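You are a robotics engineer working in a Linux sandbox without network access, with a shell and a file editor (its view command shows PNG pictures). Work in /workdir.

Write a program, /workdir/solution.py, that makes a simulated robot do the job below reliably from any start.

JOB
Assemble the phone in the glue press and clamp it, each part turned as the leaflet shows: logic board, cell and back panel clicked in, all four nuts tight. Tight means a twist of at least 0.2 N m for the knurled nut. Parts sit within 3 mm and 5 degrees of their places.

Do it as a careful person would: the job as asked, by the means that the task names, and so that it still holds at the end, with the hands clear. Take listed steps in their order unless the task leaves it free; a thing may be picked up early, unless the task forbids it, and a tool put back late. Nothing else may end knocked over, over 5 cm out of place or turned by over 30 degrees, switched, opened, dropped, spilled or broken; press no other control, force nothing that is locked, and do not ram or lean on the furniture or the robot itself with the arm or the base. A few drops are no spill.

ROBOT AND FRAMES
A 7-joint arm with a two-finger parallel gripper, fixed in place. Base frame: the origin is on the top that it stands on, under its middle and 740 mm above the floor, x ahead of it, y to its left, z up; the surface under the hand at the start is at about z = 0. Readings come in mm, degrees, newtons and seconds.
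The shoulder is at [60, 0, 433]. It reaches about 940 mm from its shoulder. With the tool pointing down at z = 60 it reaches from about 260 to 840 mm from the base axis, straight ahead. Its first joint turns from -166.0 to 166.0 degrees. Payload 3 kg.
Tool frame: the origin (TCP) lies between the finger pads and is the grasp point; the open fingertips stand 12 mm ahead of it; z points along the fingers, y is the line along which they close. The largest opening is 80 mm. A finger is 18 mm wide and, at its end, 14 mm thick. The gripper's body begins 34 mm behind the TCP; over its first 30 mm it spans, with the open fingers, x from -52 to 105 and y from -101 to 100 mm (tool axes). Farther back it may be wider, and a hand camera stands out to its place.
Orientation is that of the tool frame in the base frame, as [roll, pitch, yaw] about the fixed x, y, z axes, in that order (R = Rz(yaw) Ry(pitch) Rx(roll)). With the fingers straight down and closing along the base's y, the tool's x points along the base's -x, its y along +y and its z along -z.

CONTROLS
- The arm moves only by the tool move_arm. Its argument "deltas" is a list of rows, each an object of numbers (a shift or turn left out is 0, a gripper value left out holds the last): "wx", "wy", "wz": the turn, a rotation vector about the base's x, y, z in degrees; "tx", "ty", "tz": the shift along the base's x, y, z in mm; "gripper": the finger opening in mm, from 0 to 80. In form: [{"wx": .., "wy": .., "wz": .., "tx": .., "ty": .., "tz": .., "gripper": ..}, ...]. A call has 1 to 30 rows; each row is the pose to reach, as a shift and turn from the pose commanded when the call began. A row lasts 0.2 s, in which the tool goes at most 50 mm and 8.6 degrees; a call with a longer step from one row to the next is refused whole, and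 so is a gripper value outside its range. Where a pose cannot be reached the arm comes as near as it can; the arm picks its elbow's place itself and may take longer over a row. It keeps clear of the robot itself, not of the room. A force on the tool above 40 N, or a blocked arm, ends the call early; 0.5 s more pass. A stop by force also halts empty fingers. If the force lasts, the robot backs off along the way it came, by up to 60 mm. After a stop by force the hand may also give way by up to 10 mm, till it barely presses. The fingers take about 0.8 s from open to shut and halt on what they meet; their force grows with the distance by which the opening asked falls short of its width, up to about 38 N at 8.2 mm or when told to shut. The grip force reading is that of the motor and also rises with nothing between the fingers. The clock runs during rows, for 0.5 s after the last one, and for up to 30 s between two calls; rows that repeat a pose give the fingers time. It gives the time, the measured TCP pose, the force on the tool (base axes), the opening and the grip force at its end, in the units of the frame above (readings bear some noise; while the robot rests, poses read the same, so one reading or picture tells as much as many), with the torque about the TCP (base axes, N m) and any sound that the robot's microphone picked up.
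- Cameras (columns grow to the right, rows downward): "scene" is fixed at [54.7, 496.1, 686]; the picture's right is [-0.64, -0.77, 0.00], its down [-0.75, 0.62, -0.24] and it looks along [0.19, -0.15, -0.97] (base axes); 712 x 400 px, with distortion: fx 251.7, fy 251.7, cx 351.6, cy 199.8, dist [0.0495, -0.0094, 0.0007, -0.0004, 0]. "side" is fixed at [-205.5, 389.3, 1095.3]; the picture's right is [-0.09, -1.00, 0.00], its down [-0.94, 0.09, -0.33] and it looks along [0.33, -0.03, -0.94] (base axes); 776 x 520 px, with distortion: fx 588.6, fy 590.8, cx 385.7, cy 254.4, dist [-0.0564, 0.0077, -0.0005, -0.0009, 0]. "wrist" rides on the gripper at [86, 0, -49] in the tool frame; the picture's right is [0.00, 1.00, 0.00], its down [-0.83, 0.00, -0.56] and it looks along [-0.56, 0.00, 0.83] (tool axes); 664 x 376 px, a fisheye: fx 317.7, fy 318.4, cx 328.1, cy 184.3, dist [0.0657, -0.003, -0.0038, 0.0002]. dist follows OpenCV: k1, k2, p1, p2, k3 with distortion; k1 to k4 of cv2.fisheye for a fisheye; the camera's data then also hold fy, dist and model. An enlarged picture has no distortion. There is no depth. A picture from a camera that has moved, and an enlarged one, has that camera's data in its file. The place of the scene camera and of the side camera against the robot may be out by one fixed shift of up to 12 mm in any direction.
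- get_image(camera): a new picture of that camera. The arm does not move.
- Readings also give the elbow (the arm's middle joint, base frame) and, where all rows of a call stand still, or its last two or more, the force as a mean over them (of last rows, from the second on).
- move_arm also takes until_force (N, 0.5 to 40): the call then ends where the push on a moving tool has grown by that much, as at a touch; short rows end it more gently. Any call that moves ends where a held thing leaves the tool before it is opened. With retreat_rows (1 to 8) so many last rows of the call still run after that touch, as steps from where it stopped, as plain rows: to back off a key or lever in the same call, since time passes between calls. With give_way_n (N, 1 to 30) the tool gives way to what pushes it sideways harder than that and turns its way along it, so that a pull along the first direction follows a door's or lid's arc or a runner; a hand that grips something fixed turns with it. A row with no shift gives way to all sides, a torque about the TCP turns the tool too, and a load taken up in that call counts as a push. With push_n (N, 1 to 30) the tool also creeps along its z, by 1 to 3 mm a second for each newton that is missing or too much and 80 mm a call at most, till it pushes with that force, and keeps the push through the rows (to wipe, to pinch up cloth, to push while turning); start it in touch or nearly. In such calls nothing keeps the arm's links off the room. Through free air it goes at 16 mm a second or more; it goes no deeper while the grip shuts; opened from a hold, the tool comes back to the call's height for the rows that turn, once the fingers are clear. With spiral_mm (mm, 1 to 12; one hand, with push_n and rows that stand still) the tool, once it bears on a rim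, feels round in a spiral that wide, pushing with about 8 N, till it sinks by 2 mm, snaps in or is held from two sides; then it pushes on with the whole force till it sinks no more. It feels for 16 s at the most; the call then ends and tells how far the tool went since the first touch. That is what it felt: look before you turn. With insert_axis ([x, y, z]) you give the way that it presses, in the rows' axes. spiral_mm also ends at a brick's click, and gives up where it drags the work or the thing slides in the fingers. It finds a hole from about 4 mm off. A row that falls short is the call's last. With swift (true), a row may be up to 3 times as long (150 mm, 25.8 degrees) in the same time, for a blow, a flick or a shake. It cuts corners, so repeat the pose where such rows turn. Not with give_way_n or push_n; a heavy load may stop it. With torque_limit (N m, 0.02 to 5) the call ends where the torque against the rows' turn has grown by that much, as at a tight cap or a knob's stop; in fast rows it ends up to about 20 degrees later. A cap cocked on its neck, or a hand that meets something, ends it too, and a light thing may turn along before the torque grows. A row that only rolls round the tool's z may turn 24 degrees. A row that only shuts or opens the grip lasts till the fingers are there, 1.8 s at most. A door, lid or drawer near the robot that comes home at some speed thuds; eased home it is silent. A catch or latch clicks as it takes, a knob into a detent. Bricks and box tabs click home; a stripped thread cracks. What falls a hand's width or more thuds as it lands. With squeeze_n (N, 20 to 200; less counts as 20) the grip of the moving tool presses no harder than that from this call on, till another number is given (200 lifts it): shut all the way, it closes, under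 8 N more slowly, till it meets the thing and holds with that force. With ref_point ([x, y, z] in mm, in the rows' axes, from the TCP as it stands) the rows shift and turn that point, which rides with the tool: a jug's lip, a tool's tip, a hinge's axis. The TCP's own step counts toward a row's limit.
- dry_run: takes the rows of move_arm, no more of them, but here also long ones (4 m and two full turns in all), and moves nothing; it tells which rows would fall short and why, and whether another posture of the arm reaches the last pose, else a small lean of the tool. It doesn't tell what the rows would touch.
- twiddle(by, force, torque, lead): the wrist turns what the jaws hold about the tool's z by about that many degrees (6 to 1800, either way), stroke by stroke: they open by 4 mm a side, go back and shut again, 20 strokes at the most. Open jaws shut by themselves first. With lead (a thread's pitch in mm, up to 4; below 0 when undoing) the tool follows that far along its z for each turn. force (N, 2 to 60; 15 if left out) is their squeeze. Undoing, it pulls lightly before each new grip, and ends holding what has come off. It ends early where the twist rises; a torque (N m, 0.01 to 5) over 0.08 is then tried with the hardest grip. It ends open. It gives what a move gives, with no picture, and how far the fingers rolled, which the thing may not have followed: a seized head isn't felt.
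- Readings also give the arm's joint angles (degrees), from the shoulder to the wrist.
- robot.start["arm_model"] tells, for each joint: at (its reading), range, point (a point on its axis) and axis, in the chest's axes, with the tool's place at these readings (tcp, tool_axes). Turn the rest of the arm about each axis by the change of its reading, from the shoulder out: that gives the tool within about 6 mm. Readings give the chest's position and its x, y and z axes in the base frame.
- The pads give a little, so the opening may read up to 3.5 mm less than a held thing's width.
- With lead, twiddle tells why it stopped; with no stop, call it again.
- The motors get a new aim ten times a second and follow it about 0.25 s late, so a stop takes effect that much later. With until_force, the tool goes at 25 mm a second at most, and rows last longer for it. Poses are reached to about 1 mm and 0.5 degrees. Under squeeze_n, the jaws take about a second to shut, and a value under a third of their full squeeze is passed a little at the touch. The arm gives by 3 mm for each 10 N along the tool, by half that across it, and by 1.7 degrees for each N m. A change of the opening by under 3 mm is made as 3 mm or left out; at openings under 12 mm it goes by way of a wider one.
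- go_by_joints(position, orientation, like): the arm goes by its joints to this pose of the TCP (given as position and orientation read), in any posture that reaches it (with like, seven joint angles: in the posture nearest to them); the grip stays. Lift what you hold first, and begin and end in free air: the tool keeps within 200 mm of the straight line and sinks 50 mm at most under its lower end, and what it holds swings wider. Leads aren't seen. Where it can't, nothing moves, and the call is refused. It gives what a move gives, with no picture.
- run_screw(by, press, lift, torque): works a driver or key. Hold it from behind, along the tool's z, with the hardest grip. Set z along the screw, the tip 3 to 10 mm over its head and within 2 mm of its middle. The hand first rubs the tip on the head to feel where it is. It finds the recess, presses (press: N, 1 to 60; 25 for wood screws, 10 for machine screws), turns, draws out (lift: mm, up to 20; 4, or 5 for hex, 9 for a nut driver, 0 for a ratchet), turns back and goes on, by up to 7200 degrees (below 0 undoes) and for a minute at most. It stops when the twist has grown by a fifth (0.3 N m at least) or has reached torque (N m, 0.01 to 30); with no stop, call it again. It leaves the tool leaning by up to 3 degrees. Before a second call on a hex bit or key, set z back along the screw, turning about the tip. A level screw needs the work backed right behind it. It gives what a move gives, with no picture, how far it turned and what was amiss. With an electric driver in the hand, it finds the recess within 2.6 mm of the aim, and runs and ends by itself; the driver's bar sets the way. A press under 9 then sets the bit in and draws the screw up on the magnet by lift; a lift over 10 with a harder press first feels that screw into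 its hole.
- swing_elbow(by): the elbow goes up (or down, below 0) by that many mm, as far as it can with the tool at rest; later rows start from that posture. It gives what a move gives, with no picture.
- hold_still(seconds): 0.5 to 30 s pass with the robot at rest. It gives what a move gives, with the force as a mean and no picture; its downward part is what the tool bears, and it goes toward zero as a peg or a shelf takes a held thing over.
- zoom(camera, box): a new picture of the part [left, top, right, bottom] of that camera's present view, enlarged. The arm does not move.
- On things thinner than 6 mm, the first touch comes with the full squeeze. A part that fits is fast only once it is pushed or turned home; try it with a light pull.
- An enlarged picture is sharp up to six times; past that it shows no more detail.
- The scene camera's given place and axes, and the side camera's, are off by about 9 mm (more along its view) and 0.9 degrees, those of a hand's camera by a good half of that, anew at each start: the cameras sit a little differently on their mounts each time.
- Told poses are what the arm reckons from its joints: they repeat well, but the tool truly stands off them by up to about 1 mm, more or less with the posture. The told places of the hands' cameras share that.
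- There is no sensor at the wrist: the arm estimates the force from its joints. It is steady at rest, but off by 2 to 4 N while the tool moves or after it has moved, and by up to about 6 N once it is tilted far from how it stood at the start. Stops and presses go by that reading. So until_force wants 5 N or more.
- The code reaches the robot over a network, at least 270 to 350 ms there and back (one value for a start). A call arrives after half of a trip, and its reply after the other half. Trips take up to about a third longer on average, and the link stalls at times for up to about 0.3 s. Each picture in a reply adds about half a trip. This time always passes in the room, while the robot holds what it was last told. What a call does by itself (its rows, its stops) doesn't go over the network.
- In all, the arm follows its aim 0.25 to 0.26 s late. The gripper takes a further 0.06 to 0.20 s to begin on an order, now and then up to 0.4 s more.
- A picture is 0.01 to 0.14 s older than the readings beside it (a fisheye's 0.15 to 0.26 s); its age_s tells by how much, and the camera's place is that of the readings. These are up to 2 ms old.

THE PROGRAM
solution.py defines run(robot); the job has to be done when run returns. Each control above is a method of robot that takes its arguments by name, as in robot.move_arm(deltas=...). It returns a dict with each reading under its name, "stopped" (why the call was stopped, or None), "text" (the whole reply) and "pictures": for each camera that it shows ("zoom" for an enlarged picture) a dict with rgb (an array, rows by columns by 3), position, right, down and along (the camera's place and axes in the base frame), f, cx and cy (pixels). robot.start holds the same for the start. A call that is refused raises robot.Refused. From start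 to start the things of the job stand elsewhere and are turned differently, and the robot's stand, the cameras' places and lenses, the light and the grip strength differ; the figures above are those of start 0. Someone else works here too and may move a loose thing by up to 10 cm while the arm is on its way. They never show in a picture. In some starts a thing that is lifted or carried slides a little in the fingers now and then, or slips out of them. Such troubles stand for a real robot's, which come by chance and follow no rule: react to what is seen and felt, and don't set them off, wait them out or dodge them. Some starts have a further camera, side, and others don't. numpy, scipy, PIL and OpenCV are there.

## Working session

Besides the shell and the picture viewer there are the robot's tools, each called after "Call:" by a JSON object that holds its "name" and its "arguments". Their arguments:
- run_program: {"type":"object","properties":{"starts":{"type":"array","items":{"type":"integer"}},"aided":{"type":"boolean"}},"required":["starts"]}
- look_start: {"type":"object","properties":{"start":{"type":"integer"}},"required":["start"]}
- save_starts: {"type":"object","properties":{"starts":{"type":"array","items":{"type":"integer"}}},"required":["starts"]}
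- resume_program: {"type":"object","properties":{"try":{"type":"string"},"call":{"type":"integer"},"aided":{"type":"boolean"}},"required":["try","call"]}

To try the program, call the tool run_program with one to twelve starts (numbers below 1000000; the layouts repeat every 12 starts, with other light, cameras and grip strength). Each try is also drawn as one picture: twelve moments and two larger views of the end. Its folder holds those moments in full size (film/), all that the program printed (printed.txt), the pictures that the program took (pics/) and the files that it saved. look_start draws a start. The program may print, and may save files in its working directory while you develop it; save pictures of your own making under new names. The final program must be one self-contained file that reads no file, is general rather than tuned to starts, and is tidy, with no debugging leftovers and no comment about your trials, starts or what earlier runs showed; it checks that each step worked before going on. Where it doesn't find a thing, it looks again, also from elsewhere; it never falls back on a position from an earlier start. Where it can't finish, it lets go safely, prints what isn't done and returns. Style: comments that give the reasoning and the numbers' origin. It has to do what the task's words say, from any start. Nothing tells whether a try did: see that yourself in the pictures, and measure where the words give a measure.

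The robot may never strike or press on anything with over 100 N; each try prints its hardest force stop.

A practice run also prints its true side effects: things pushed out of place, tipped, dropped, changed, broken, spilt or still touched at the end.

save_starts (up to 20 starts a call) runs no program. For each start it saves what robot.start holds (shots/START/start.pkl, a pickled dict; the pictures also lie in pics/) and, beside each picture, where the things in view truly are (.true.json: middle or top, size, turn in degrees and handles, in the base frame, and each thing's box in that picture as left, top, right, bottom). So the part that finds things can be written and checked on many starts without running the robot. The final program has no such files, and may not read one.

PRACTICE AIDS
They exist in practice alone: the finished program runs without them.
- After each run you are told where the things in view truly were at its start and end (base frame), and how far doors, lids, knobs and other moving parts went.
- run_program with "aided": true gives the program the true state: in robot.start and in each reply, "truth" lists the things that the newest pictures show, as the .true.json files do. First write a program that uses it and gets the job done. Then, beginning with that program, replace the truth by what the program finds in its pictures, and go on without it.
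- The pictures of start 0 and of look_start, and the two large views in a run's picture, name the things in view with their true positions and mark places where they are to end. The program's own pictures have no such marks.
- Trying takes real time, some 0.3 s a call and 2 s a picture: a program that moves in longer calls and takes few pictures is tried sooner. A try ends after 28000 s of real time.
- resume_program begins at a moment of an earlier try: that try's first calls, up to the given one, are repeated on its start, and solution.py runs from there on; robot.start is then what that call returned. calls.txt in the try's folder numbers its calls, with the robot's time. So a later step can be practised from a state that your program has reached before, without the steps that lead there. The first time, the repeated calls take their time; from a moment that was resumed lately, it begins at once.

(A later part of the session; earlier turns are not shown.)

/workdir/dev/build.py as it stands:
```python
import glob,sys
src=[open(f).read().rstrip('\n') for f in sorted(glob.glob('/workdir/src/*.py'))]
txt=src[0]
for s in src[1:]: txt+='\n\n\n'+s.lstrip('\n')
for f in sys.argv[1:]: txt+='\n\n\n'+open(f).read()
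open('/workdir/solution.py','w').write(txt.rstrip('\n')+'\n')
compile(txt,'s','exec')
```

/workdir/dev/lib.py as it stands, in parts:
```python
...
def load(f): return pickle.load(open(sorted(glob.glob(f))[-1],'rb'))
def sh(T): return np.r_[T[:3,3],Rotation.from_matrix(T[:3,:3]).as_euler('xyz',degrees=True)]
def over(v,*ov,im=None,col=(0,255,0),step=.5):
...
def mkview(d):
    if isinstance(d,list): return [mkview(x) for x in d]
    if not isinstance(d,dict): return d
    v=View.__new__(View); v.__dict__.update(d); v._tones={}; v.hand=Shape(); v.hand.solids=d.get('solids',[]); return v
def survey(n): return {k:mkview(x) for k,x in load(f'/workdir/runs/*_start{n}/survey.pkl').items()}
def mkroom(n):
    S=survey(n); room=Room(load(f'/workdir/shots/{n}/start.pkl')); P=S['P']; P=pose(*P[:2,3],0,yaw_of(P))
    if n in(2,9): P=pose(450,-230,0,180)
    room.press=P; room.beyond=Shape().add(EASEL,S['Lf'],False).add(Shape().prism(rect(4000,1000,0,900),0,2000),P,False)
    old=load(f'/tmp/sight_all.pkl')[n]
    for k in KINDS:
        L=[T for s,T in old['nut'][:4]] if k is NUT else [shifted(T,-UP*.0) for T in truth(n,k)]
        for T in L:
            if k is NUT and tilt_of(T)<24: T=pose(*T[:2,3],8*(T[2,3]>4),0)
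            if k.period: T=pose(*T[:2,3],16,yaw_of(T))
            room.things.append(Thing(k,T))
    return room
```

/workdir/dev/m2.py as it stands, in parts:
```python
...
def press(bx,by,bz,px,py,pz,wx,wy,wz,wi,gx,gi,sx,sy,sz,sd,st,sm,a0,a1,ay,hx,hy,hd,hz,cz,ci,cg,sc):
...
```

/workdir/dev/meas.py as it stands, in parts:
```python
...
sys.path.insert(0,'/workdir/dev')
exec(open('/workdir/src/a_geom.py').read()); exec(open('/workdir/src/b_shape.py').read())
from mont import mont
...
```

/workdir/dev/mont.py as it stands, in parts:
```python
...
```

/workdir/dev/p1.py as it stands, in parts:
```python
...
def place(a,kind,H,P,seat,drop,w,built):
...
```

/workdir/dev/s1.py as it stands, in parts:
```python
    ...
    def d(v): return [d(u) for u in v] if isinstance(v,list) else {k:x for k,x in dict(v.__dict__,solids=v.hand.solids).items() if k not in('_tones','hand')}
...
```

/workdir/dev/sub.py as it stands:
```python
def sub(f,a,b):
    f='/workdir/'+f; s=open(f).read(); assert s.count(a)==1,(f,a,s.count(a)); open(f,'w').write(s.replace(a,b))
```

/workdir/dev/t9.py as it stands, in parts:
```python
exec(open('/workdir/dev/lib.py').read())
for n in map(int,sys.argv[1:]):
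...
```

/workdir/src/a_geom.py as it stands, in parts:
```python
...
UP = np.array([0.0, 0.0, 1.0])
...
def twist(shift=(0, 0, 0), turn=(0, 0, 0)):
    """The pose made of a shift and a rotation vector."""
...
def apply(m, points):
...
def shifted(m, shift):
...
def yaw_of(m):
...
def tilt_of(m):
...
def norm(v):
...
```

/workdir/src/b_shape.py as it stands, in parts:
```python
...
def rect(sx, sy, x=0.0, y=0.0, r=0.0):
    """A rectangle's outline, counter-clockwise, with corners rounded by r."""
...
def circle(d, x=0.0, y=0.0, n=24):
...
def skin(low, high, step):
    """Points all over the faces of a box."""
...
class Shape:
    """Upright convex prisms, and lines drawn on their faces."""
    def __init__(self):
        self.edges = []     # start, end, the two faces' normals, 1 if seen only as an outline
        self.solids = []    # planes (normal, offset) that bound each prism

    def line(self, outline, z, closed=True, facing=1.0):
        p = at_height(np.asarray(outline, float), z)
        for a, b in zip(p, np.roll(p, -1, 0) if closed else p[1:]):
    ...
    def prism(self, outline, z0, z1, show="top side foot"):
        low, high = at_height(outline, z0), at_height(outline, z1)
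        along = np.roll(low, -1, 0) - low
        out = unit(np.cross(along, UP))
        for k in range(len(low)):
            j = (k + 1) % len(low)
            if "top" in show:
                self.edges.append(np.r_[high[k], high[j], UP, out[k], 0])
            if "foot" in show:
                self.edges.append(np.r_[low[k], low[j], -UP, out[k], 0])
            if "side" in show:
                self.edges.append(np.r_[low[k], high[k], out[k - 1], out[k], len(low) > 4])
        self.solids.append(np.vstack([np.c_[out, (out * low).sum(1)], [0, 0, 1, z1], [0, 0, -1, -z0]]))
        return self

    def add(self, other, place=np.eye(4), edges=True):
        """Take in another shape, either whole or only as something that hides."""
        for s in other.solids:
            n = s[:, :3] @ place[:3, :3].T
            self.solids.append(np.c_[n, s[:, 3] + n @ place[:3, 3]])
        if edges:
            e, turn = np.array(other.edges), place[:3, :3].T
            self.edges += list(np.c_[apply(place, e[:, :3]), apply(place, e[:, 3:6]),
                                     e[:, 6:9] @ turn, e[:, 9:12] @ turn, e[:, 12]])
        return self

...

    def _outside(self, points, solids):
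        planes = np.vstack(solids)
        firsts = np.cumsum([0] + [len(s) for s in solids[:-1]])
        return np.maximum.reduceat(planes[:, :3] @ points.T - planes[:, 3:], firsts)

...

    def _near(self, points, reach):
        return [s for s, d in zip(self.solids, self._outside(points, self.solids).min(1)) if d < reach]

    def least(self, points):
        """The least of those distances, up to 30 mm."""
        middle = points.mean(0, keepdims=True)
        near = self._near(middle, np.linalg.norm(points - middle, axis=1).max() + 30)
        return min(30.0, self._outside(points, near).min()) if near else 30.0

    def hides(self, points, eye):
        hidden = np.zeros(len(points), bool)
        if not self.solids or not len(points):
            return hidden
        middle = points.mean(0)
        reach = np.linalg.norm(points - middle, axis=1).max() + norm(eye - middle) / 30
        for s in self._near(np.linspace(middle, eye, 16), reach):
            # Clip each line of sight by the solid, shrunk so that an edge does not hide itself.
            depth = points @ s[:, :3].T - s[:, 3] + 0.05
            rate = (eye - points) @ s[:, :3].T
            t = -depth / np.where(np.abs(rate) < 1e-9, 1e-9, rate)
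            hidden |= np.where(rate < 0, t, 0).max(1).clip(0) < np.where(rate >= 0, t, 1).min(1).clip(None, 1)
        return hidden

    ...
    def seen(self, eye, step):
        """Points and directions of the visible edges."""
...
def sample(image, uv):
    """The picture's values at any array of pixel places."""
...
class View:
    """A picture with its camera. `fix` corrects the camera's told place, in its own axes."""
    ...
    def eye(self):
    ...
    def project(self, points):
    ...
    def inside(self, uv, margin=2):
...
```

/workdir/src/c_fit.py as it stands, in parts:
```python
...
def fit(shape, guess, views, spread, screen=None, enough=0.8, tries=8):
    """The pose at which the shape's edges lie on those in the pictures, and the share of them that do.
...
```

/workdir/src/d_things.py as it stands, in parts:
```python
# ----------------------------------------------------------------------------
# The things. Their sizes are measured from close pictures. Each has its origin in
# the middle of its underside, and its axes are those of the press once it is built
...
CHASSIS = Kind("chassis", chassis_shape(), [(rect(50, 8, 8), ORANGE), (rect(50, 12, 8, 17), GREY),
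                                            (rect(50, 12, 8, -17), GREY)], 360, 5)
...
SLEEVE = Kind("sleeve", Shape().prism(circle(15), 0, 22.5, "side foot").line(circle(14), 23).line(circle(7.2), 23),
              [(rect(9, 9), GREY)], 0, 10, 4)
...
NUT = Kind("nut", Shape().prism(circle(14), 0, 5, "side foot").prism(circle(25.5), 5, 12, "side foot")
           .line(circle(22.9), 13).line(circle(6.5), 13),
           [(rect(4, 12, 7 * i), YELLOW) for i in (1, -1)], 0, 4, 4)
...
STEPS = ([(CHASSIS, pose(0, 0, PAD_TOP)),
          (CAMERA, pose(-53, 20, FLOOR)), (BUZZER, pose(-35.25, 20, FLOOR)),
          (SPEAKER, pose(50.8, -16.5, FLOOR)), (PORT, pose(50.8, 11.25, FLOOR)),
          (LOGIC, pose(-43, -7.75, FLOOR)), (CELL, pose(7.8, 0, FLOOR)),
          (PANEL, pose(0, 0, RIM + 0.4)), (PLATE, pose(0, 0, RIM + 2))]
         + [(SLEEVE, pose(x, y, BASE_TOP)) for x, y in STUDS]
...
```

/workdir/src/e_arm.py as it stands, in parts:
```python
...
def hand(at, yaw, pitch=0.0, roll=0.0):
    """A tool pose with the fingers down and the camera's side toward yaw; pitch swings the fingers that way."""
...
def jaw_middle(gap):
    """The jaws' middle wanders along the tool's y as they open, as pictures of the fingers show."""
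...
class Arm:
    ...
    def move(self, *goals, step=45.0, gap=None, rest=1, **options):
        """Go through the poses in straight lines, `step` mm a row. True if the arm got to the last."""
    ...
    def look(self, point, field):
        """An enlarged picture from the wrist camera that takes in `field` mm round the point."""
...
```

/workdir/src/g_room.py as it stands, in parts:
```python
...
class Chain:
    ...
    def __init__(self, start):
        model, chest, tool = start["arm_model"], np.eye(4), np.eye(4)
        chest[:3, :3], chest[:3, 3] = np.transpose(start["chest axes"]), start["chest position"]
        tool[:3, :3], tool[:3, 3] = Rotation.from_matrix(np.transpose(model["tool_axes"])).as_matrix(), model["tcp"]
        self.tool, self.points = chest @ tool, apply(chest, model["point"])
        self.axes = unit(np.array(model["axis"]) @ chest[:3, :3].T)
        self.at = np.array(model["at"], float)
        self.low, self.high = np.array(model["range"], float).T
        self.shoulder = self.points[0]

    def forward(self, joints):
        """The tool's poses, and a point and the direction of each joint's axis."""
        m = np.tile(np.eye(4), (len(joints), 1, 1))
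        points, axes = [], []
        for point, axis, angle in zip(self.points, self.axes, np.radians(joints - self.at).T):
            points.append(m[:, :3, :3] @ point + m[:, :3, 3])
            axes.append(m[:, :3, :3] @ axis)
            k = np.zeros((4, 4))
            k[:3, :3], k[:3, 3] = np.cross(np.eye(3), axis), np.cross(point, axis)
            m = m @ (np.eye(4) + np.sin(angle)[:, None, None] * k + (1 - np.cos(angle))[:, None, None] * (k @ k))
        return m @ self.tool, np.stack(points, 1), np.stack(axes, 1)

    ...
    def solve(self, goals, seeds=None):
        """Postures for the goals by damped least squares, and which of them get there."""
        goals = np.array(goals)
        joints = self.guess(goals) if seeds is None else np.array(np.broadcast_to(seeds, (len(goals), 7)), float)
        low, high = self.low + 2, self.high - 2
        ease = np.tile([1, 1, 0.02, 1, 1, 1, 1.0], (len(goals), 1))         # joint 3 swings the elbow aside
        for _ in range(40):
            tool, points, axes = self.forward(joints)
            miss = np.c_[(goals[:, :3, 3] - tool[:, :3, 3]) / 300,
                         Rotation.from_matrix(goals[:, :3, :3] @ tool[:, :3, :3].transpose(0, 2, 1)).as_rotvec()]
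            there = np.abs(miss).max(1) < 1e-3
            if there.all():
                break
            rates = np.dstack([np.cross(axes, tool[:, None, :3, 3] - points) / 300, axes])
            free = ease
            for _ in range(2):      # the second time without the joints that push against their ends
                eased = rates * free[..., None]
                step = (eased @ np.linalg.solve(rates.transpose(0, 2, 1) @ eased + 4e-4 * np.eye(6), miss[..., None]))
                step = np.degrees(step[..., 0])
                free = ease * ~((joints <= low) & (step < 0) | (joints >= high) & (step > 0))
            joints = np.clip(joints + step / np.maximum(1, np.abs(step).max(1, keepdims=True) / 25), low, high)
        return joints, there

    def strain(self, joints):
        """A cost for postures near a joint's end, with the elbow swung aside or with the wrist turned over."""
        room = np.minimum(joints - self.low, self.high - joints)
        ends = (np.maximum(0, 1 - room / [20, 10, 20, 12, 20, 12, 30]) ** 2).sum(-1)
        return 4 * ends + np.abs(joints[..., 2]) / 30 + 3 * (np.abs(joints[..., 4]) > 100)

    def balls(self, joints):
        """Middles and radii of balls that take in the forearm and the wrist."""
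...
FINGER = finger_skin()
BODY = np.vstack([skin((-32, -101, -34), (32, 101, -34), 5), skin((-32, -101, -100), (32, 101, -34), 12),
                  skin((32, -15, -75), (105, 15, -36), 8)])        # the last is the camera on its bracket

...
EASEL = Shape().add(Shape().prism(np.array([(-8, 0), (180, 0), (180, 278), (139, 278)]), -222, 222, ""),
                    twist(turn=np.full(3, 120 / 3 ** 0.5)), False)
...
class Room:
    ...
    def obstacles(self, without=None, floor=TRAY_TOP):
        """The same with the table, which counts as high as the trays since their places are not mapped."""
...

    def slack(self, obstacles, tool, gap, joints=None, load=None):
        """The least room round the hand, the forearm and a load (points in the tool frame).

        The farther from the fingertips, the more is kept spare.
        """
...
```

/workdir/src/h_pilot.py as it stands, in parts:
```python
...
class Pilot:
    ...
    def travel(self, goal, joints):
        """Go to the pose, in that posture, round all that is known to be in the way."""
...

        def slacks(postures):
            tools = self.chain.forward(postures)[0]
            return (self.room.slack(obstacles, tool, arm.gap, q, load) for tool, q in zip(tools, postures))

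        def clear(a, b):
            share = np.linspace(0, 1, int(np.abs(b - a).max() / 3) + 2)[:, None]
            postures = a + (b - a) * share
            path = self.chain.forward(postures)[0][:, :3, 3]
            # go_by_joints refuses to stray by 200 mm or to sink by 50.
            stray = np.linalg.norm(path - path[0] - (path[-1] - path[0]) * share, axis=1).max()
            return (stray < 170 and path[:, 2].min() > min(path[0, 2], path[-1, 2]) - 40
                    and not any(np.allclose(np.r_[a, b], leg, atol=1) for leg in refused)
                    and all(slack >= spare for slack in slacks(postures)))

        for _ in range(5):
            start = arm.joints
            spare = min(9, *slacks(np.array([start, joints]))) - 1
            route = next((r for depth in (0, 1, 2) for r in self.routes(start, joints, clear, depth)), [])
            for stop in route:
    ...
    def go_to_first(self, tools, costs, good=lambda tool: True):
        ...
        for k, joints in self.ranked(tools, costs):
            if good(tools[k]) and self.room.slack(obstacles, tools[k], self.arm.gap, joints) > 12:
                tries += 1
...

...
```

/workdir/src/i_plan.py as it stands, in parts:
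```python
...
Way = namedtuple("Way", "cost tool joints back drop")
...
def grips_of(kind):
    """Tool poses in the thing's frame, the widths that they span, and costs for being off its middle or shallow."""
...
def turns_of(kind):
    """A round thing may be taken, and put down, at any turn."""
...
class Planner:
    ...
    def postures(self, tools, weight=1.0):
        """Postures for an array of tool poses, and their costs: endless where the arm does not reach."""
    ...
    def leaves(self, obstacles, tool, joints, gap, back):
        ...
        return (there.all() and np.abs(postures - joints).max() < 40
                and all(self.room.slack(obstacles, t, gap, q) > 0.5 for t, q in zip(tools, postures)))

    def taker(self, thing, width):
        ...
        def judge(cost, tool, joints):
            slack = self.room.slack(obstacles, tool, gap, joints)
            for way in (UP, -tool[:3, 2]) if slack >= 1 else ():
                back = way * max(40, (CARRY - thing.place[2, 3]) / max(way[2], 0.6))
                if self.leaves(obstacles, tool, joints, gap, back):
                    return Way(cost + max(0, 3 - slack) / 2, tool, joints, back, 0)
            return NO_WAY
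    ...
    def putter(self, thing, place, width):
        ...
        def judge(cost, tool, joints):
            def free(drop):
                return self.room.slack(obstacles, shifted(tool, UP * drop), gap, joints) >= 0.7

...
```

```bash
cd /workdir && kill -- -$(cat /tmp/bash_jobs.1000/14957d7a18d9/pid); python3 - <<'E'
exec(open('dev/sub.py').read())
f='src/b_shape.py'
sub(f,'''        self.solids = []    # planes (normal, offset) that bound each prism
''','''        self.solids = []    # planes (normal, offset) that bound each prism
        self.corners = []   # each prism's corners
        self.boxes = np.zeros((0, 2, 3))    # their least and greatest coordinates
''')
sub(f,'''        self.solids.append(np.vstack([np.c_[out, (out * low).sum(1)], [0, 0, 1, z1], [0, 0, -1, -z0]]))
        return self
''','''        planes = np.vstack([np.c_[out, (out * low).sum(1)], [0, 0, 1, z1], [0, 0, -1, -z0]])
        return self._solid(planes, np.vstack([low, high]))

    def _solid(self, planes, corners):
        self.solids.append(planes)
        self.corners.append(corners)
        self.boxes = np.vstack([self.boxes, [[corners.min(0), corners.max(0)]]])
        return self
''')
sub(f,'''        for s in other.solids:
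            n = s[:, :3] @ place[:3, :3].T
            self.solids.append(np.c_[n, s[:, 3] + n @ place[:3, 3]])
''','''        for s, corners in zip(other.solids, other.corners):
            n = s[:, :3] @ place[:3, :3].T
            self._solid(np.c_[n, s[:, 3] + n @ place[:3, 3]], apply(place, corners))
''')
s=open(f).read(); a=s.index('    def _outside'); b=s.index('            # Clip each line')
s=s[:a]+'''    def _near(self, points, reach):
        """The solids whose boxes come within that reach of the points' box."""
        low, high = points.min(0) - reach, points.max(0) + reach
        return [self.solids[k] for k in np.flatnonzero(((self.boxes[:, 0] < high) & (self.boxes[:, 1] > low)).all(1))]

    def distance(self, points, most=15.0):
        """How far each point lies outside the solids, up to `most` (less than the true distance near corners)."""
        least = np.full(len(points), most)
        for s in self._near(points, most):
            least = np.minimum(least, (s[:, :3] @ points.T - s[:, 3:]).max(0))
        return least

    def hides(self, points, eye):
        hidden = np.zeros(len(points), bool)
        for s in self._near(np.vstack([points, eye]), 0):
'''+s[b:]
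open(f,'w').write(s)
f='src/g_room.py'
s=open(f).read(); a=s.index('    def slack(')
s=s[:a]+'''    def slacks(self, obstacles, tool, gap, joints, load=None, most=15.0):
        """The room round each part of the hand, a load (points in the tool frame) and the forearm, up to `most`.

        The farther from the fingertips, the more is kept spare.
        """
        for side in (1, -1):
            finger = tool @ twist((0, jaw_middle(gap) + side * gap / 2, 0), (0, 0, 90 - 90 * side))
            yield obstacles.distance(apply(finger, FINGER), most).min()
        for part in BODY:
            yield obstacles.distance(apply(tool, part), most + 1.5).min() - 1.5
        if load is not None:
            yield obstacles.distance(apply(tool, load), most).min()
        middles, radii = self.chain.balls(joints)
        yield (obstacles.distance(middles, most + 65) - radii).min() - 5

    def is_free(self, obstacles, tool, gap, joints, spare, load=None):
        return all(slack >= spare for slack in self.slacks(obstacles, tool, gap, joints, load, max(spare, 0) + 1))
'''
open(f,'w').write(s)
sub(f,'''BODY = np.vstack([skin((-32, -101, -34), (32, 101, -34), 5), skin((-32, -101, -100), (32, 101, -34), 12),
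                  skin((32, -15, -75), (105, 15, -36), 8)])        # the last is the camera on its bracket''',
'''BODY = [skin((-32, -101, -34), (32, 101, -34), 5), skin((-32, -101, -100), (32, 101, -34), 12),
        skin((32, -15, -75), (105, 15, -36), 8)]        # the palm, the housing, the camera on its bracket''')
s=open(f).read(); a=s.index('        low, high = self.low + 2'); b=s.index('    def strain')
s=s[:a]+'''        low, high = self.low + 2, self.high - 2
        ease = np.array([1, 1, 0.02, 1, 1, 1, 1])       # joint 3 swings the elbow aside
        busy = np.arange(len(goals))
        for _ in range(40):
            tool, points, axes = self.forward(joints[busy])
            miss = np.c_[(goals[busy, :3, 3] - tool[:, :3, 3]) / 300,
                         Rotation.from_matrix(goals[busy, :3, :3] @ tool[:, :3, :3].transpose(0, 2, 1)).as_rotvec()]
            rates = np.dstack([np.cross(axes, tool[:, None, :3, 3] - points) / 300, axes])
            off = np.abs(miss).max(1) > 1e-3
            busy, miss, rates = busy[off], miss[off], rates[off]
            if not len(busy):
                break
            now, free = joints[busy], np.tile(ease, (len(busy), 1))
            for _ in range(2):      # the second time without the joints that push against their ends
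                eased = rates * free[..., None]
                step = eased @ np.linalg.solve(rates.transpose(0, 2, 1) @ eased + 4e-4 * np.eye(6), miss[..., None])
                step = np.degrees(step[..., 0])
                free = ease * ~((now <= low) & (step < 0) | (now >= high) & (step > 0))
            joints[busy] = np.clip(now + step / np.maximum(1, np.abs(step).max(1, keepdims=True) / 25), low, high)
        return joints, ~np.isin(np.arange(len(goals)), busy)

'''+s[b:]
open(f,'w').write(s)
sub(f,'''        self.shoulder = self.points[0]
''','''        self.shoulder = self.points[0]
        self.spins = np.zeros((7, 4, 4))        # each joint's turn is the exponential of its spin
        for spin, point, axis in zip(self.spins, self.points, self.axes):
            spin[:3, :3], spin[:3, 3] = np.cross(np.eye(3), axis), np.cross(point, axis)
''')
sub(f,'''        for point, axis, angle in zip(self.points, self.axes, np.radians(joints - self.at).T):''','''        for point, axis, k, angle in zip(self.points, self.axes, self.spins, np.radians(joints - self.at).T):''')
sub(f,'''            k = np.zeros((4, 4))
            k[:3, :3], k[:3, 3] = np.cross(np.eye(3), axis), np.cross(point, axis)
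''','')
f='src/h_pilot.py'
sub(f,'''        def slacks(postures):
            tools = self.chain.forward(postures)[0]
            return (self.room.slack(obstacles, tool, arm.gap, q, load) for tool, q in zip(tools, postures))

''','')
sub(f,'''            path = self.chain.forward(postures)[0][:, :3, 3]
            # go_by_joints refuses to stray by 200 mm or to sink by 50.
            stray = np.linalg.norm(path - path[0] - (path[-1] - path[0]) * share, axis=1).max()
            return (stray < 170 and path[:, 2].min() > min(path[0, 2], path[-1, 2]) - 40
                    and not any(np.allclose(np.r_[a, b], leg, atol=1) for leg in refused)
                    and all(slack >= spare for slack in slacks(postures)))
''','''            tools = self.chain.forward(postures)[0]
            path = tools[:, :3, 3]
            # go_by_joints refuses to stray by 200 mm or to sink by 50. Low down, a moved thing may stand anywhere.
            stray = np.linalg.norm(path - path[0] - (path[-1] - path[0]) * share, axis=1).max()
            lower_end = min(path[0, 2], path[-1, 2])
            return (stray < 170 and path[:, 2].min() > max(lower_end - 40, min(lower_end, 90) - 6)
                    and not any(np.allclose(np.r_[a, b], leg, atol=1) for leg in refused)
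                    and all(self.room.is_free(obstacles, t, arm.gap, q, spare, load) for t, q in zip(tools, postures)))
''')
sub(f,'''            spare = min(9, *slacks(np.array([start, joints]))) - 1
''','''            spare = min(min(self.room.slacks(obstacles, t, arm.gap, q, load, 9))
                        for t, q in ((arm.tcp, start), (goal, joints))) - 1.5
''')
sub(f,'''self.room.slack(obstacles, tools[k], self.arm.gap, joints) > 12:''','''self.room.is_free(obstacles, tools[k], self.arm.gap, joints, 12):''')
f='src/i_plan.py'
sub(f,'''all(self.room.slack(obstacles, t, gap, q) > 0.5 for''','''all(self.room.is_free(obstacles, t, gap, q, 0.5) for''')
sub(f,'''            slack = self.room.slack(obstacles, tool, gap, joints)
            for way in (UP, -tool[:3, 2]) if slack >= 1 else ():
''','''            for way in (UP, -tool[:3, 2]) if self.room.is_free(obstacles, tool, gap, joints, 1) else ():
''')
sub(f,'''                    return Way(cost + max(0, 3 - slack) / 2, tool, joints, back, 0)''','''                    slack = min(self.room.slacks(obstacles, tool, gap, joints, most=3))
                    return Way(cost + (3 - slack) / 2, tool, joints, back, 0)''')
sub(f,'''self.room.slack(obstacles, shifted(tool, UP * drop), gap, joints) >= 0.7''','''self.room.is_free(obstacles, shifted(tool, UP * drop), gap, joints, 0.7)''')
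sub('dev/lib.py',"v.hand=Shape(); v.hand.solids=d.get('solids',[]); return v","v.hand=Shape(); v.hand.solids=d.get('solids',[]); v.hand.boxes=d.get('boxes',np.tile([[-1e4]*3,[1e4]*3],(len(v.hand.solids),1,1))); return v")
E
export OMP_NUM_THREADS=1 OPENBLAS_NUM_THREADS=1; timeout 500 python3 -m cProfile -s tottime dev/t9.py 4 2>&1 | head -24
```

```text
4 20  chas:0 came:5d11 buzz:3d5 spea:5d12 port:5d12 logi:5d12 cell:1d4 back:2p8 pres:0 slee:0 slee:2p8 slee:0 slee:0 bar:2 bar:1 nut:1 nut:3p24 nut:5p24 nut:5p24
         6643044 function calls (6614538 primitive calls) in 22.660 seconds

   Ordered by: internal time

   ncalls  tottime  percall  cumtime  percall filename:lineno(function)
    13526    3.073    0.000    4.327    0.000 g_room.py:22(forward)
   263261    2.664    0.000    2.664    0.000 {method 'reduce' of 'numpy.ufunc' objects}
     1404    2.328    0.002    9.385    0.007 g_room.py:42(solve)
     5907    1.071    0.000    1.198    0.000 _linalg.py:1689(svd)
    54133    0.916    0.000    0.965    0.000 a_geom.py:36(apply)
    50414    0.818    0.000    3.712    0.000 b_shape.py:83(_near)
    54566    0.624    0.000    0.624    0.000 {Rodrigues}
   177841    0.565    0.000    0.775    0.000 _twodim_base_impl.py:176(eye)
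    50414    0.480    0.000    4.529    0.000 b_shape.py:88(distance)
     9092    0.478    0.000    0.670    0.000 _linalg.py:382(solve)
    27069    0.418    0.000    0.472    0.000 shape_base.py:380(stack)
    54566    0.355    0.000    1.284    0.000 a_geom.py:21(twist)
    11442    0.326    0.000    0.432    0.000 _index_tricks_impl.py:344(__getitem__)
     5907    0.320    0.000    0.605    0.000 numeric.py:2373(isclose)
    61311    0.297    0.000    8.995    0.000 g_room.py:137(slacks)
     6057    0.288    0.000    0.744    0.000 numeric.py:1556(cross)
      967    0.216    0.000    0.216    0.000 {method 'read' of '_io.BufferedReader' objects}
   118422    0.192    0.000    0.192    0.000 {built-in method numpy.array}
```

```bash
cd /workdir && cat > dev/t10.py <<'E'
exec(open('/workdir/dev/lib.py').read())
def why(n,th,room,place=None,drop=0):
    pl=Planner(room); grips,widths,costs=grips_of(th.kind); T=(th.place if place is None else shifted(place,UP*drop))@turns_of(th.kind)@grips[:,None]; J,C=pl.postures(T)
    ob=room.obstacles(); print(n,th.kind.name,sh(th.place),'reach',np.isfinite(C).sum())
    rows=[]
    for i,k in zip(*np.nonzero(np.isfinite(C))):
        t=T[i,k]; s=list(room.slacks(ob,t,widths[i]+(7 if place is None else 5),J[i,k]))
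        rows.append((min(s),C[i,k],180-tilt_of(t),yaw_of(t@np.diag([1,-1,-1,1])),grips[i][0,3],t[2,3],*s,*J[i,k]))
    for r in sorted(rows,reverse=True)[:6]: print(np.round(r,1))
room=mkroom(5); why(5,[t for t in room.things if t.kind is SLEEVE][0],room)
room=mkroom(7); why(7,[t for t in room.things if t.kind is NUT][2],room)
room=mkroom(8); why(8,[t for t in room.things if t.kind is CHASSIS][0],room,room.press@STEPS[0][1],15)
E
export OMP_NUM_THREADS=1 OPENBLAS_NUM_THREADS=1; python3 dev/t9.py 5 7 8 11 > /tmp/o1 & python3 dev/t10.py; wait; cat /tmp/o1
```

```text
5 sleeve [165.  48.   0.   0.   0. -55.] reach 379
[ -0.6   3.8  48.  170.   -2.4  27.7   3.5   1.2   5.2   5.2  -0.6   4.5  12.4  40.8   1.4 159.5  35.1  29.7 -14.5]
[ -0.6   3.8  48.  170.   -2.4  31.7   3.5   1.2   5.2   5.2  -0.6   8.5  12.3  39.9   1.4 160.   34.6  30.1 -14. ]
[  -2.3    3.8   48.  -175.    -2.4   27.7    3.1    3.4    4.2    4.2   -2.3    4.7   17.9   40.4    0.9  159.7   20.5   28.6   -8.6]
[  -2.3    3.8   48.  -175.    -2.4   31.7    3.1    3.4    7.4    6.6   -2.3    8.7   17.9   39.5    0.9  160.2   20.2   29.    -8.3]
[  -6.3    4.8   56.  -160.    -3.4   31.2   -1.5    3.7   -5.3   -5.3    6.6   -6.3   22.5   42.3    0.1  154.6    3.3   39.2   -1. ]
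[  -6.3    4.8   56.  -160.    -3.4   27.2   -1.5    3.7   -5.3   -5.3    6.5   -6.3   22.5   43.2    0.1  154.1    3.3   38.8   -1.1]
7 nut [ 532.06 -454.62    0.      0.      0.      0.  ] reach 512
[ -4.6   4.9  56.   60.   -3.4  23.2   1.5   1.5   6.7   6.7  -4.6  -0.  -58.   78.4   2.1  57.8  46.3  81.   39.2]
[ -4.6   4.9  56.   60.   -3.4  24.8   3.1   1.7   8.3   8.3  -4.6   1.6 -58.   78.1   2.1  58.1  46.3  81.   39.2]
[-13.8   4.9  56.   30.   -3.4  23.2   1.5  -6.  -11.2 -10.7  -1.3 -13.8 -57.9  64.9   3.2  85.9  72.6  56.8  35.5]
[-13.8   4.9  56.   30.   -3.4  24.8   3.1  -6.  -10.7  -9.9  -1.3 -13.8 -57.9  64.6   3.2  86.1  72.6  56.8  35.5]
[ -13.8    1.5   24.  -120.    -0.3   25.2    0.2    3.1  -11.3   -9.9    6.4  -13.8  -49.3   61.7    1.4   84.3   30.4   46.3 -132.1]
[ -13.8    1.5   24.  -120.    -0.3   23.6    0.2    1.5  -12.   -10.7    4.8  -13.8  -49.3   61.9    1.4   84.1   30.4   46.2 -132.2]
8 chassis [371. 118.  16.   0.   0. -80.] reach 726
[  1.6   4.8  56.   89.9  57.4  47.2   1.7   1.6  15.   15.   15.    5.5 -59.8  39.7   1.4 143.1  31.9  53.1  -0.9]
[  1.6   4.8  56.   89.9  57.4  49.2   1.7   1.6  15.   15.   15.    7.5 -59.9  39.3   1.3 143.4  31.8  53.3  -0.8]
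[   0.9    5.1   16.   -90.1   53.7   47.     0.9    0.9    3.3    3.3   15.    15.   -62.3   34.8   24.2  158.6   76.4   -1.5 -207. ]
[   0.9    5.1   16.   -90.1   53.7   49.     0.9    0.9    3.3    3.3   15.    15.   -60.6   33.9   22.9  158.8   77.    -0.4 -207. ]
[  0.9   1.1  16.   89.9  53.7  47.    0.9   0.9   3.3   3.3  15.   15.  -40.   31.9   6.4 157.   87.8   9.8 -32.8]
[  0.9   1.1  16.   89.9  53.7  49.    0.9   0.9   3.3   3.3  15.   15.  -39.8  31.4   6.2 157.3  87.2  10.  -32.1]
5 22  chas:0 came:5d11 buzz:3d5 spea:5d12 port:5d12 logi:5d12 cell:1d4 back:6p16d3 pres:0 slee:NONE(inf) slee:3p8 slee:1 slee:0 bar:2 bar:1 nut:2p8 nut:4p24 nut:2p8 nut:1
7 13  chas:1 came:9p24d11 buzz:8p24d5 spea:7p8d12 port:8p8d12 logi:9p24d12 cell:2d4 back:1 pres:1 slee:0 slee:1 slee:5p24 slee:0 bar:2 bar:0 nut:2p8 nut:2p8 nut:NONE(inf) nut:1
8 23  chas:NONE(0) came:10p16d11 buzz:7p24d5 spea:8p16d12 port:7p8d12 logi:11p24d12 cell:6p16d4 back:12p16d10 pres:6p16d3 slee:4p16d1 slee:4p24 slee:10p32 slee:1 bar:5p24 bar:3 nut:3p16 nut:3p16 nut:7p16 nut:2p8
11 20  chas:0 came:5d11 buzz:3d5 spea:5d12 port:5d12 logi:5d12 cell:1d4 back:0 pres:0 slee:0 slee:1 slee:0 slee:0 bar:3 bar:1 nut:2p8 nut:1 nut:2p8 nut:8p16
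```

```bash
cd /workdir && cat > dev/x6.py <<'E'
import pickle
np.set_printoptions(precision=1,suppress=True,linewidth=150)
def run(robot):
    a=Arm(robot); room=Room(robot.start); pl=Pilot(a,room)
    S=pickle.load(open('/workdir/runs/017_start7/survey.pkl','rb')); P,Lf=S['P'],S['Lf']; a.fix=S['fix']
    a.move(shifted(a.aim,UP*max(0,380-a.aim[2,3])),gap=0)
    room.press=P; room.beyond=Shape().add(EASEL,Lf,False)
    def go(T):
        j,ok=room.chain.solve([T]); return ok[0] and pl.travel(T,j[0])
    def d(v): return {k:x for k,x in v.__dict__.items() if k not in('_tones','hand')}
    V=[]
    for at,yaw,pitch in (((420,30,130),180,64),((380,-60,200),140,56)):
        T=Lf@hand(at,yaw,pitch); print(go(T)); V.append(d(a.look(apply(Lf,(210,90,90)),500)))
    pickle.dump(V,open('easel.pkl','wb'))
    spot=np.array([290,-660,0])
    for pitch,roll in ((0,0),(30,0),(48,0),(60,0),(68,0),(76,0),(-24,0),(-36,0),(-48,0),(0,30),(0,-30),(0,45),(0,-45)):
        T=hand(spot+UP*130,-70,pitch,roll)
        if not go(T): print(pitch,roll,'no'); continue
        a.move(shifted(T,-UP*130),step=4,until_force=7); a.move(shifted(a.aim,UP*3)); a.move(shifted(a.aim,-UP*10),step=1,until_force=7)
        z=a.tcp[2,3]; R=a.tcp[2,:3]; m,r=room.chain.balls(a.joints)
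        print(pitch,roll,'z',z,'tip',round((apply(a.tcp,np.vstack([FINGER,FINGER*(1,-1,1)]))[:,2]).min(),1),'parts',np.array([apply(a.tcp,b)[:,2].min() for b in BODY]),'balls',round((m[:,2]-r).min(),1),a.reply['wrist_torque'],a.reply['ft_force'])
        a.move(shifted(a.aim,UP*100))
E
python3 dev/build.py dev/x6.py; python3 - <<'E'
exec(open('/workdir/dev/lib.py').read())
room=mkroom(7); print([(t.kind.name[:4],t.place[:2,3].round()) for t in room.things if t.place[1,3]<-350])
ims=[]
B=Shape().prism(rect(335, 347, -20.5, 46.5), 72, 100)
for n in (5,8):
    S=survey(n)
    v=max(S['scan']+S['cal'],key=lambda v:v.inside(v.project(B.seen(v.eye,2)[0])).sum()); ims.append(over(v,(B,np.eye(4)),step=4))
    T,s=fit(B,np.eye(4),S['scan']+S['cal'],(3,3,3,.2,.2,.3)); print(sh(T),s)
cv2.imwrite('v/a.png',np.hstack(ims))
E
```

```text
[('pres', array([ 256., -460.])), ('bar', array([ 129., -458.])), ('bar', array([ 147., -390.])), ('nut', array([ 419., -708.])), ('nut', array([ 181., -650.])), ('nut', array([ 532., -455.])), ('nut', array([ 464., -507.])), ('slee', array([ 181., -434.])), ('slee', array([ 412., -558.]))]
[ 1.92 -0.88 -2.57  0.27  0.03 -0.38] 0.5640764236450195
[-0.53 -0.19  0.81  0.08  0.64  0.04] 0.42091190814971924
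```

View /workdir/v/a.png

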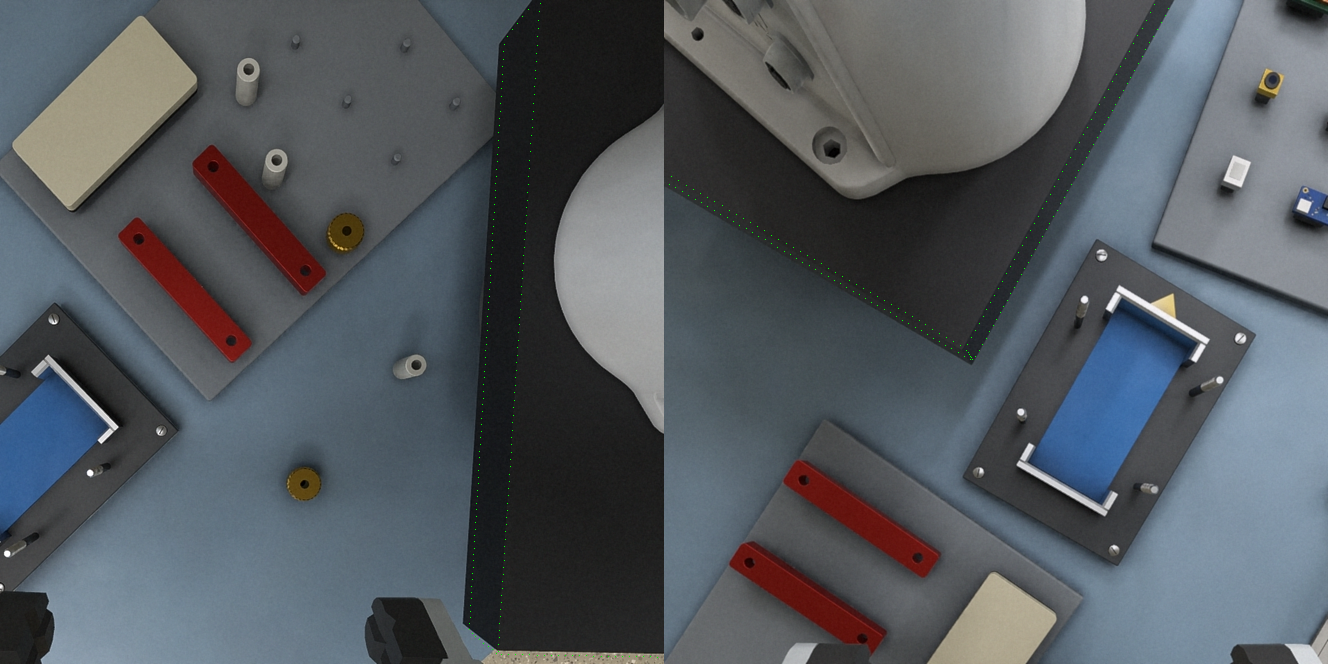

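```bash
cd /workdir && python3 - <<'E'
exec(open('/workdir/dev/lib.py').read())
ims=[]
for n in (7,10):
    st=load(f'shots/{n}/start.pkl'); v=View(st['pictures'].get('side',st['pictures']['scene']))
    g=np.dstack(np.meshgrid(np.arange(-200,1000,2),np.arange(700,-900,-2),[0])); im=sample(v.rgb,v.project(g))[:,:,::-1].copy()
    for x in range(0,1000,200):
        for y in range(-800,700,200): cv2.putText(im,f'{x},{y}',((x+200)//2,(700-y)//2),0,.35,(0,0,255)); cv2.circle(im,((x+200)//2,(700-y)//2),2,(0,0,255),-1)
    ims.append(im)
cv2.imwrite('v/a.png',np.hstack(ims))
E
```

```text
(no output)
```

View /workdir/v/a.png

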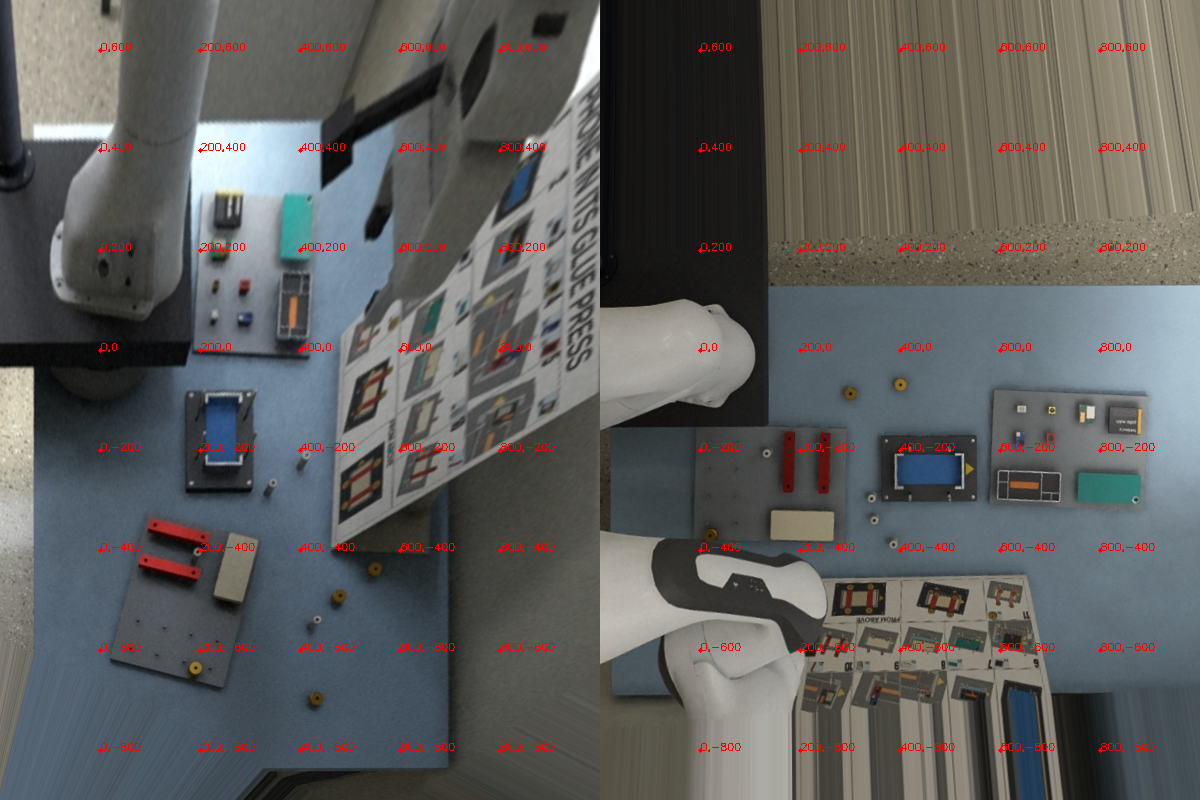

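```bash
cd /workdir && python3 - <<'E'
exec(open('dev/sub.py').read())
f='dev/x6.py'
sub(f,"S=pickle.load(open('/workdir/runs/017_start7/survey.pkl','rb'))","import os; n=int(os.getcwd().split('start')[1]); S=pickle.load(open(f'/workdir/runs/017_start{n}/survey.pkl','rb'))")
sub(f,"((380,-60,200),140,56)):","((380,-60,200),140,56)) if n==7 else ():")
sub(f,"spot=np.array([290,-660,0])","spot=np.array([680,40,0])\n    if n==7: return")
sub(f,"T=hand(spot+UP*130,-70,pitch,roll)","T=hand(spot+UP*130-(pitch<0 or roll!=0)*np.array([100,0,0]),90 if roll else 180 if pitch<0 else 0,pitch,roll)")
E
python3 dev/build.py dev/x6.py
```

```text
(no output)
```

Call:
{"name": "run_program", "arguments": {"starts": [7,10], "aided": true}}

```text
start 7: the program ran to its end; ended at 6 s after 4 calls; force stops 0; side effects: none; picture: runs/018_start7/film.png
truly, at the start (base frame, mm): phone chassis middle [369.0, 43.0, 20.0], turned -93.0 degrees; rear camera middle [221.0, 92.0, 18.0], turned -93.0 degrees; buzzer motor middle [218.0, 32.0, 18.0], turned -93.0 degrees; ringer speaker middle [276.0, 89.0, 18.0], turned -93.0 degrees; port board middle [278.0, 28.0, 18.0], turned -93.0 degrees; pressure plate middle [256.0, -460.0, 21.0], turned -105.0 degrees; clamp bar middle [147.0, -390.0, 21.0], turned -105.0 degrees; clamp bar middle [129.0, -458.0, 21.0], turned -105.0 degrees; stop sleeve middle [412.0, -558.0, 12.0], turned 34.0 degrees; stop sleeve middle [392.0, -244.0, 12.0], turned 152.0 degrees; stop sleeve middle [328.0, -296.0, 12.0], turned 104.0 degrees; stop sleeve middle [181.0, -434.0, 20.0], turned 59.0 degrees; logic board middle [230.0, 161.0, 18.0], turned -93.0 degrees; pouch cell middle [245.0, 236.0, 18.0], turned -93.0 degrees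; back panel middle [378.0, 203.0, 17.0], turned -93.0 degrees; knurled nut middle [418.0, -705.0, 7.0], turned -102.0 degrees
truly, at the end (base frame, mm): phone chassis middle [369.0, 43.0, 20.0], turned -93.0 degrees; rear camera middle [221.0, 92.0, 18.0], turned -93.0 degrees; buzzer motor middle [218.0, 32.0, 18.0], turned -93.0 degrees; ringer speaker middle [276.0, 89.0, 18.0], turned -93.0 degrees; port board middle [278.0, 28.0, 18.0], turned -93.0 degrees; pressure plate middle [256.0, -460.0, 21.0], turned -105.0 degrees; clamp bar middle [147.0, -390.0, 21.0], turned -105.0 degrees; clamp bar middle [129.0, -458.0, 21.0], turned -105.0 degrees; stop sleeve middle [412.0, -558.0, 12.0], turned 34.0 degrees; stop sleeve middle [392.0, -244.0, 12.0], turned 152.0 degrees; stop sleeve middle [328.0, -296.0, 12.0], turned 104.0 degrees; stop sleeve middle [181.0, -434.0, 20.0], turned 59.0 degrees; logic board middle [230.0, 161.0, 18.0], turned -93.0 degrees; pouch cell middle [245.0, 236.0, 18.0], turned -93.0 degrees; back panel middle [378.0, 203.0, 17.0], turned -93.0 degrees; knurled nut middle [418.0, -705.0, 7.0], turned -102.0 degrees
False
True

start 10: the program ran to its end; ended at 97 s after 34 calls; force stops 0; side effects: none; picture: runs/018_start10/film.png
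truly, at the start (base frame, mm): phone chassis middle [646.0, -262.0, 20.0], turned 177.0 degrees; rear camera middle [692.0, -114.0, 18.0], turned 177.0 degrees; buzzer motor middle [633.0, -112.0, 18.0], turned 177.0 degrees; ringer speaker middle [690.0, -169.0, 18.0], turned 177.0 degrees; port board middle [630.0, -171.0, 18.0], turned 177.0 degrees; pressure plate middle [200.0, -338.0, 21.0], turned 178.0 degrees; clamp bar middle [244.0, -216.0, 21.0], turned 178.0 degrees; clamp bar middle [174.0, -214.0, 21.0], turned 178.0 degrees; stop sleeve middle [342.0, -329.0, 12.0], turned 112.0 degrees; stop sleeve middle [337.0, -286.0, 12.0], turned 37.0 degrees; stop sleeve middle [379.0, -377.0, 12.0], turned 62.0 degrees; stop sleeve middle [133.0, -195.0, 20.0], turned 44.0 degrees; logic board middle [762.0, -123.0, 18.0], turned 177.0 degrees; pouch cell middle [837.0, -136.0, 18.0], turned 177.0 degrees; back panel middle [805.0, -270.0, 17.0], turned 177.0 degrees; knurled nut middle [295.0, -81.0, 7.0], turned -39.0 degrees
truly, at the end (base frame, mm): phone chassis middle [646.0, -262.0, 20.0], turned 177.0 degrees; rear camera middle [692.0, -114.0, 18.0], turned 177.0 degrees; buzzer motor middle [633.0, -112.0, 18.0], turned 177.0 degrees; ringer speaker middle [690.0, -169.0, 18.0], turned 177.0 degrees; port board middle [630.0, -171.0, 18.0], turned 177.0 degrees; pressure plate middle [200.0, -338.0, 21.0], turned 178.0 degrees; clamp bar middle [244.0, -216.0, 21.0], turned 178.0 degrees; clamp bar middle [174.0, -214.0, 21.0], turned 178.0 degrees; stop sleeve middle [342.0, -329.0, 12.0], turned 112.0 degrees; stop sleeve middle [337.0, -286.0, 12.0], turned 37.0 degrees; stop sleeve middle [379.0, -377.0, 12.0], turned 62.0 degrees; stop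 sleeve middle [133.0, -195.0, 20.0], turned 44.0 degrees; logic board middle [762.0, -123.0, 18.0], turned 177.0 degrees; pouch cell middle [837.0, -136.0, 18.0], turned 177.0 degrees; back panel middle [805.0, -270.0, 17.0], turned 177.0 degrees; knurled nut middle [295.0, -81.0, 7.0], turned -39.0 degrees
0 0 z 12.2 tip 0.2 parts [45.8 45.8 48.1] balls 102.2 [-0.18, -0.23, 0.1] [-0.6, 1.0, 1.5]
30 0 z 14.9 tip 0.0 parts [28.3 28.3 62.1] balls 60.2 [-0.24, -0.33, -0.08] [-0.2, 1.3, 0.1]
48 0 no
60 0 no
68 0 no
76 0 no
-24 0 z 14.6 tip -0.1 parts [32.2 32.2  4.5] balls 71.2 [-0.1, -0.16, 0.02] [-0.5, -0.7, 0.4]
-36 0 no
-48 0 no
0 30 z 17.1 tip -0.5 parts [-4.4 -4.4 40.5] balls 89.5 [0.0, -0.28, -0.02] [-2.5, 0.8, 0.1]
0 -30 z 65.1 tip 47.6 parts [44.9 44.9 88.9] balls 138.9 [-0.44, -0.23, -0.18] [-0.4, 2.3, 0.4]
0 45 z 40.7 tip 22.1 parts [-6.4 -6.4 55.7] balls 93.9 [-0.05, -0.2, 0.24] [-2.3, 1.5, 1.1]
0 -45 no
```

```bash
cd /workdir && cut -c1-200 runs/018_start10/calls.txt | head -40; python3 - <<'E'
exec(open('/workdir/dev/lib.py').read())
room=mkroom(10); room.things=[]; c=room.chain
for pitch in(30,48,60,76,-36):
    T=hand((680-100*(pitch<0),40,130),180*(pitch<0),pitch); print(pitch,c.solve([T]))
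V=mkview(load('runs/018_start7/easel.pkl')); Lf=survey(7)['Lf']
E=Shape().add(Shape().prism(np.array([(-8, 0), (180, 0), (180, 278), (139, 278)]), -222, 222),twist(turn=np.full(3, 120 / 3 ** 0.5)))
cv2.imwrite('v/a.png',np.hstack([over(v,(E,Lf),step=2) for v in V]))
E
```

```text
1 1.3 s move_arm
2 5.0 s go_by_joints
3 12.0 s move_arm
4 13.3 s move_arm
5 14.6 s move_arm
6 16.8 s move_arm
7 18.4 s move_arm
8 20.6 s go_by_joints
9 27.6 s move_arm
10 28.9 s move_arm
11 31.3 s move_arm
12 33.0 s move_arm
13 38.3 s go_by_joints
14 45.5 s move_arm
15 46.7 s move_arm
16 49.1 s move_arm
17 50.8 s move_arm
18 54.0 s go_by_joints
19 61.0 s move_arm
20 62.3 s move_arm
21 64.4 s move_arm
22 66.0 s move_arm
23 68.0 s go_by_joints
24 70.3 s go_by_joints
25 74.3 s move_arm
26 75.6 s move_arm
27 79.0 s move_arm
28 80.7 s move_arm
29 83.3 s go_by_joints
30 85.4 s go_by_joints
31 91.2 s move_arm
32 92.5 s move_arm
33 94.8 s move_arm
34 96.4 s move_arm
30 (array([[   8.89,   40.97,   -5.17,  125.18,   -1.68,  -15.92, -172.4 ]]), array([ True]))
48 (array([[  16.64,   46.05,  -12.3 ,  124.45,   -0.03,  -31.  , -168.08]]), array([False]))
60 (array([[  46.48,   56.08,  -41.3 ,  124.13,   -3.46,  -31.  , -138.87]]), array([False]))
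76 (array([[ 81.4 ,  97.  , -62.89, 124.34,  19.48, -31.  , -92.47]]), array([False]))
-36 (array([[ 15.23,  35.63,  -9.38, 143.27,   0.04, -31.  ,   9.29]]), array([False]))
```

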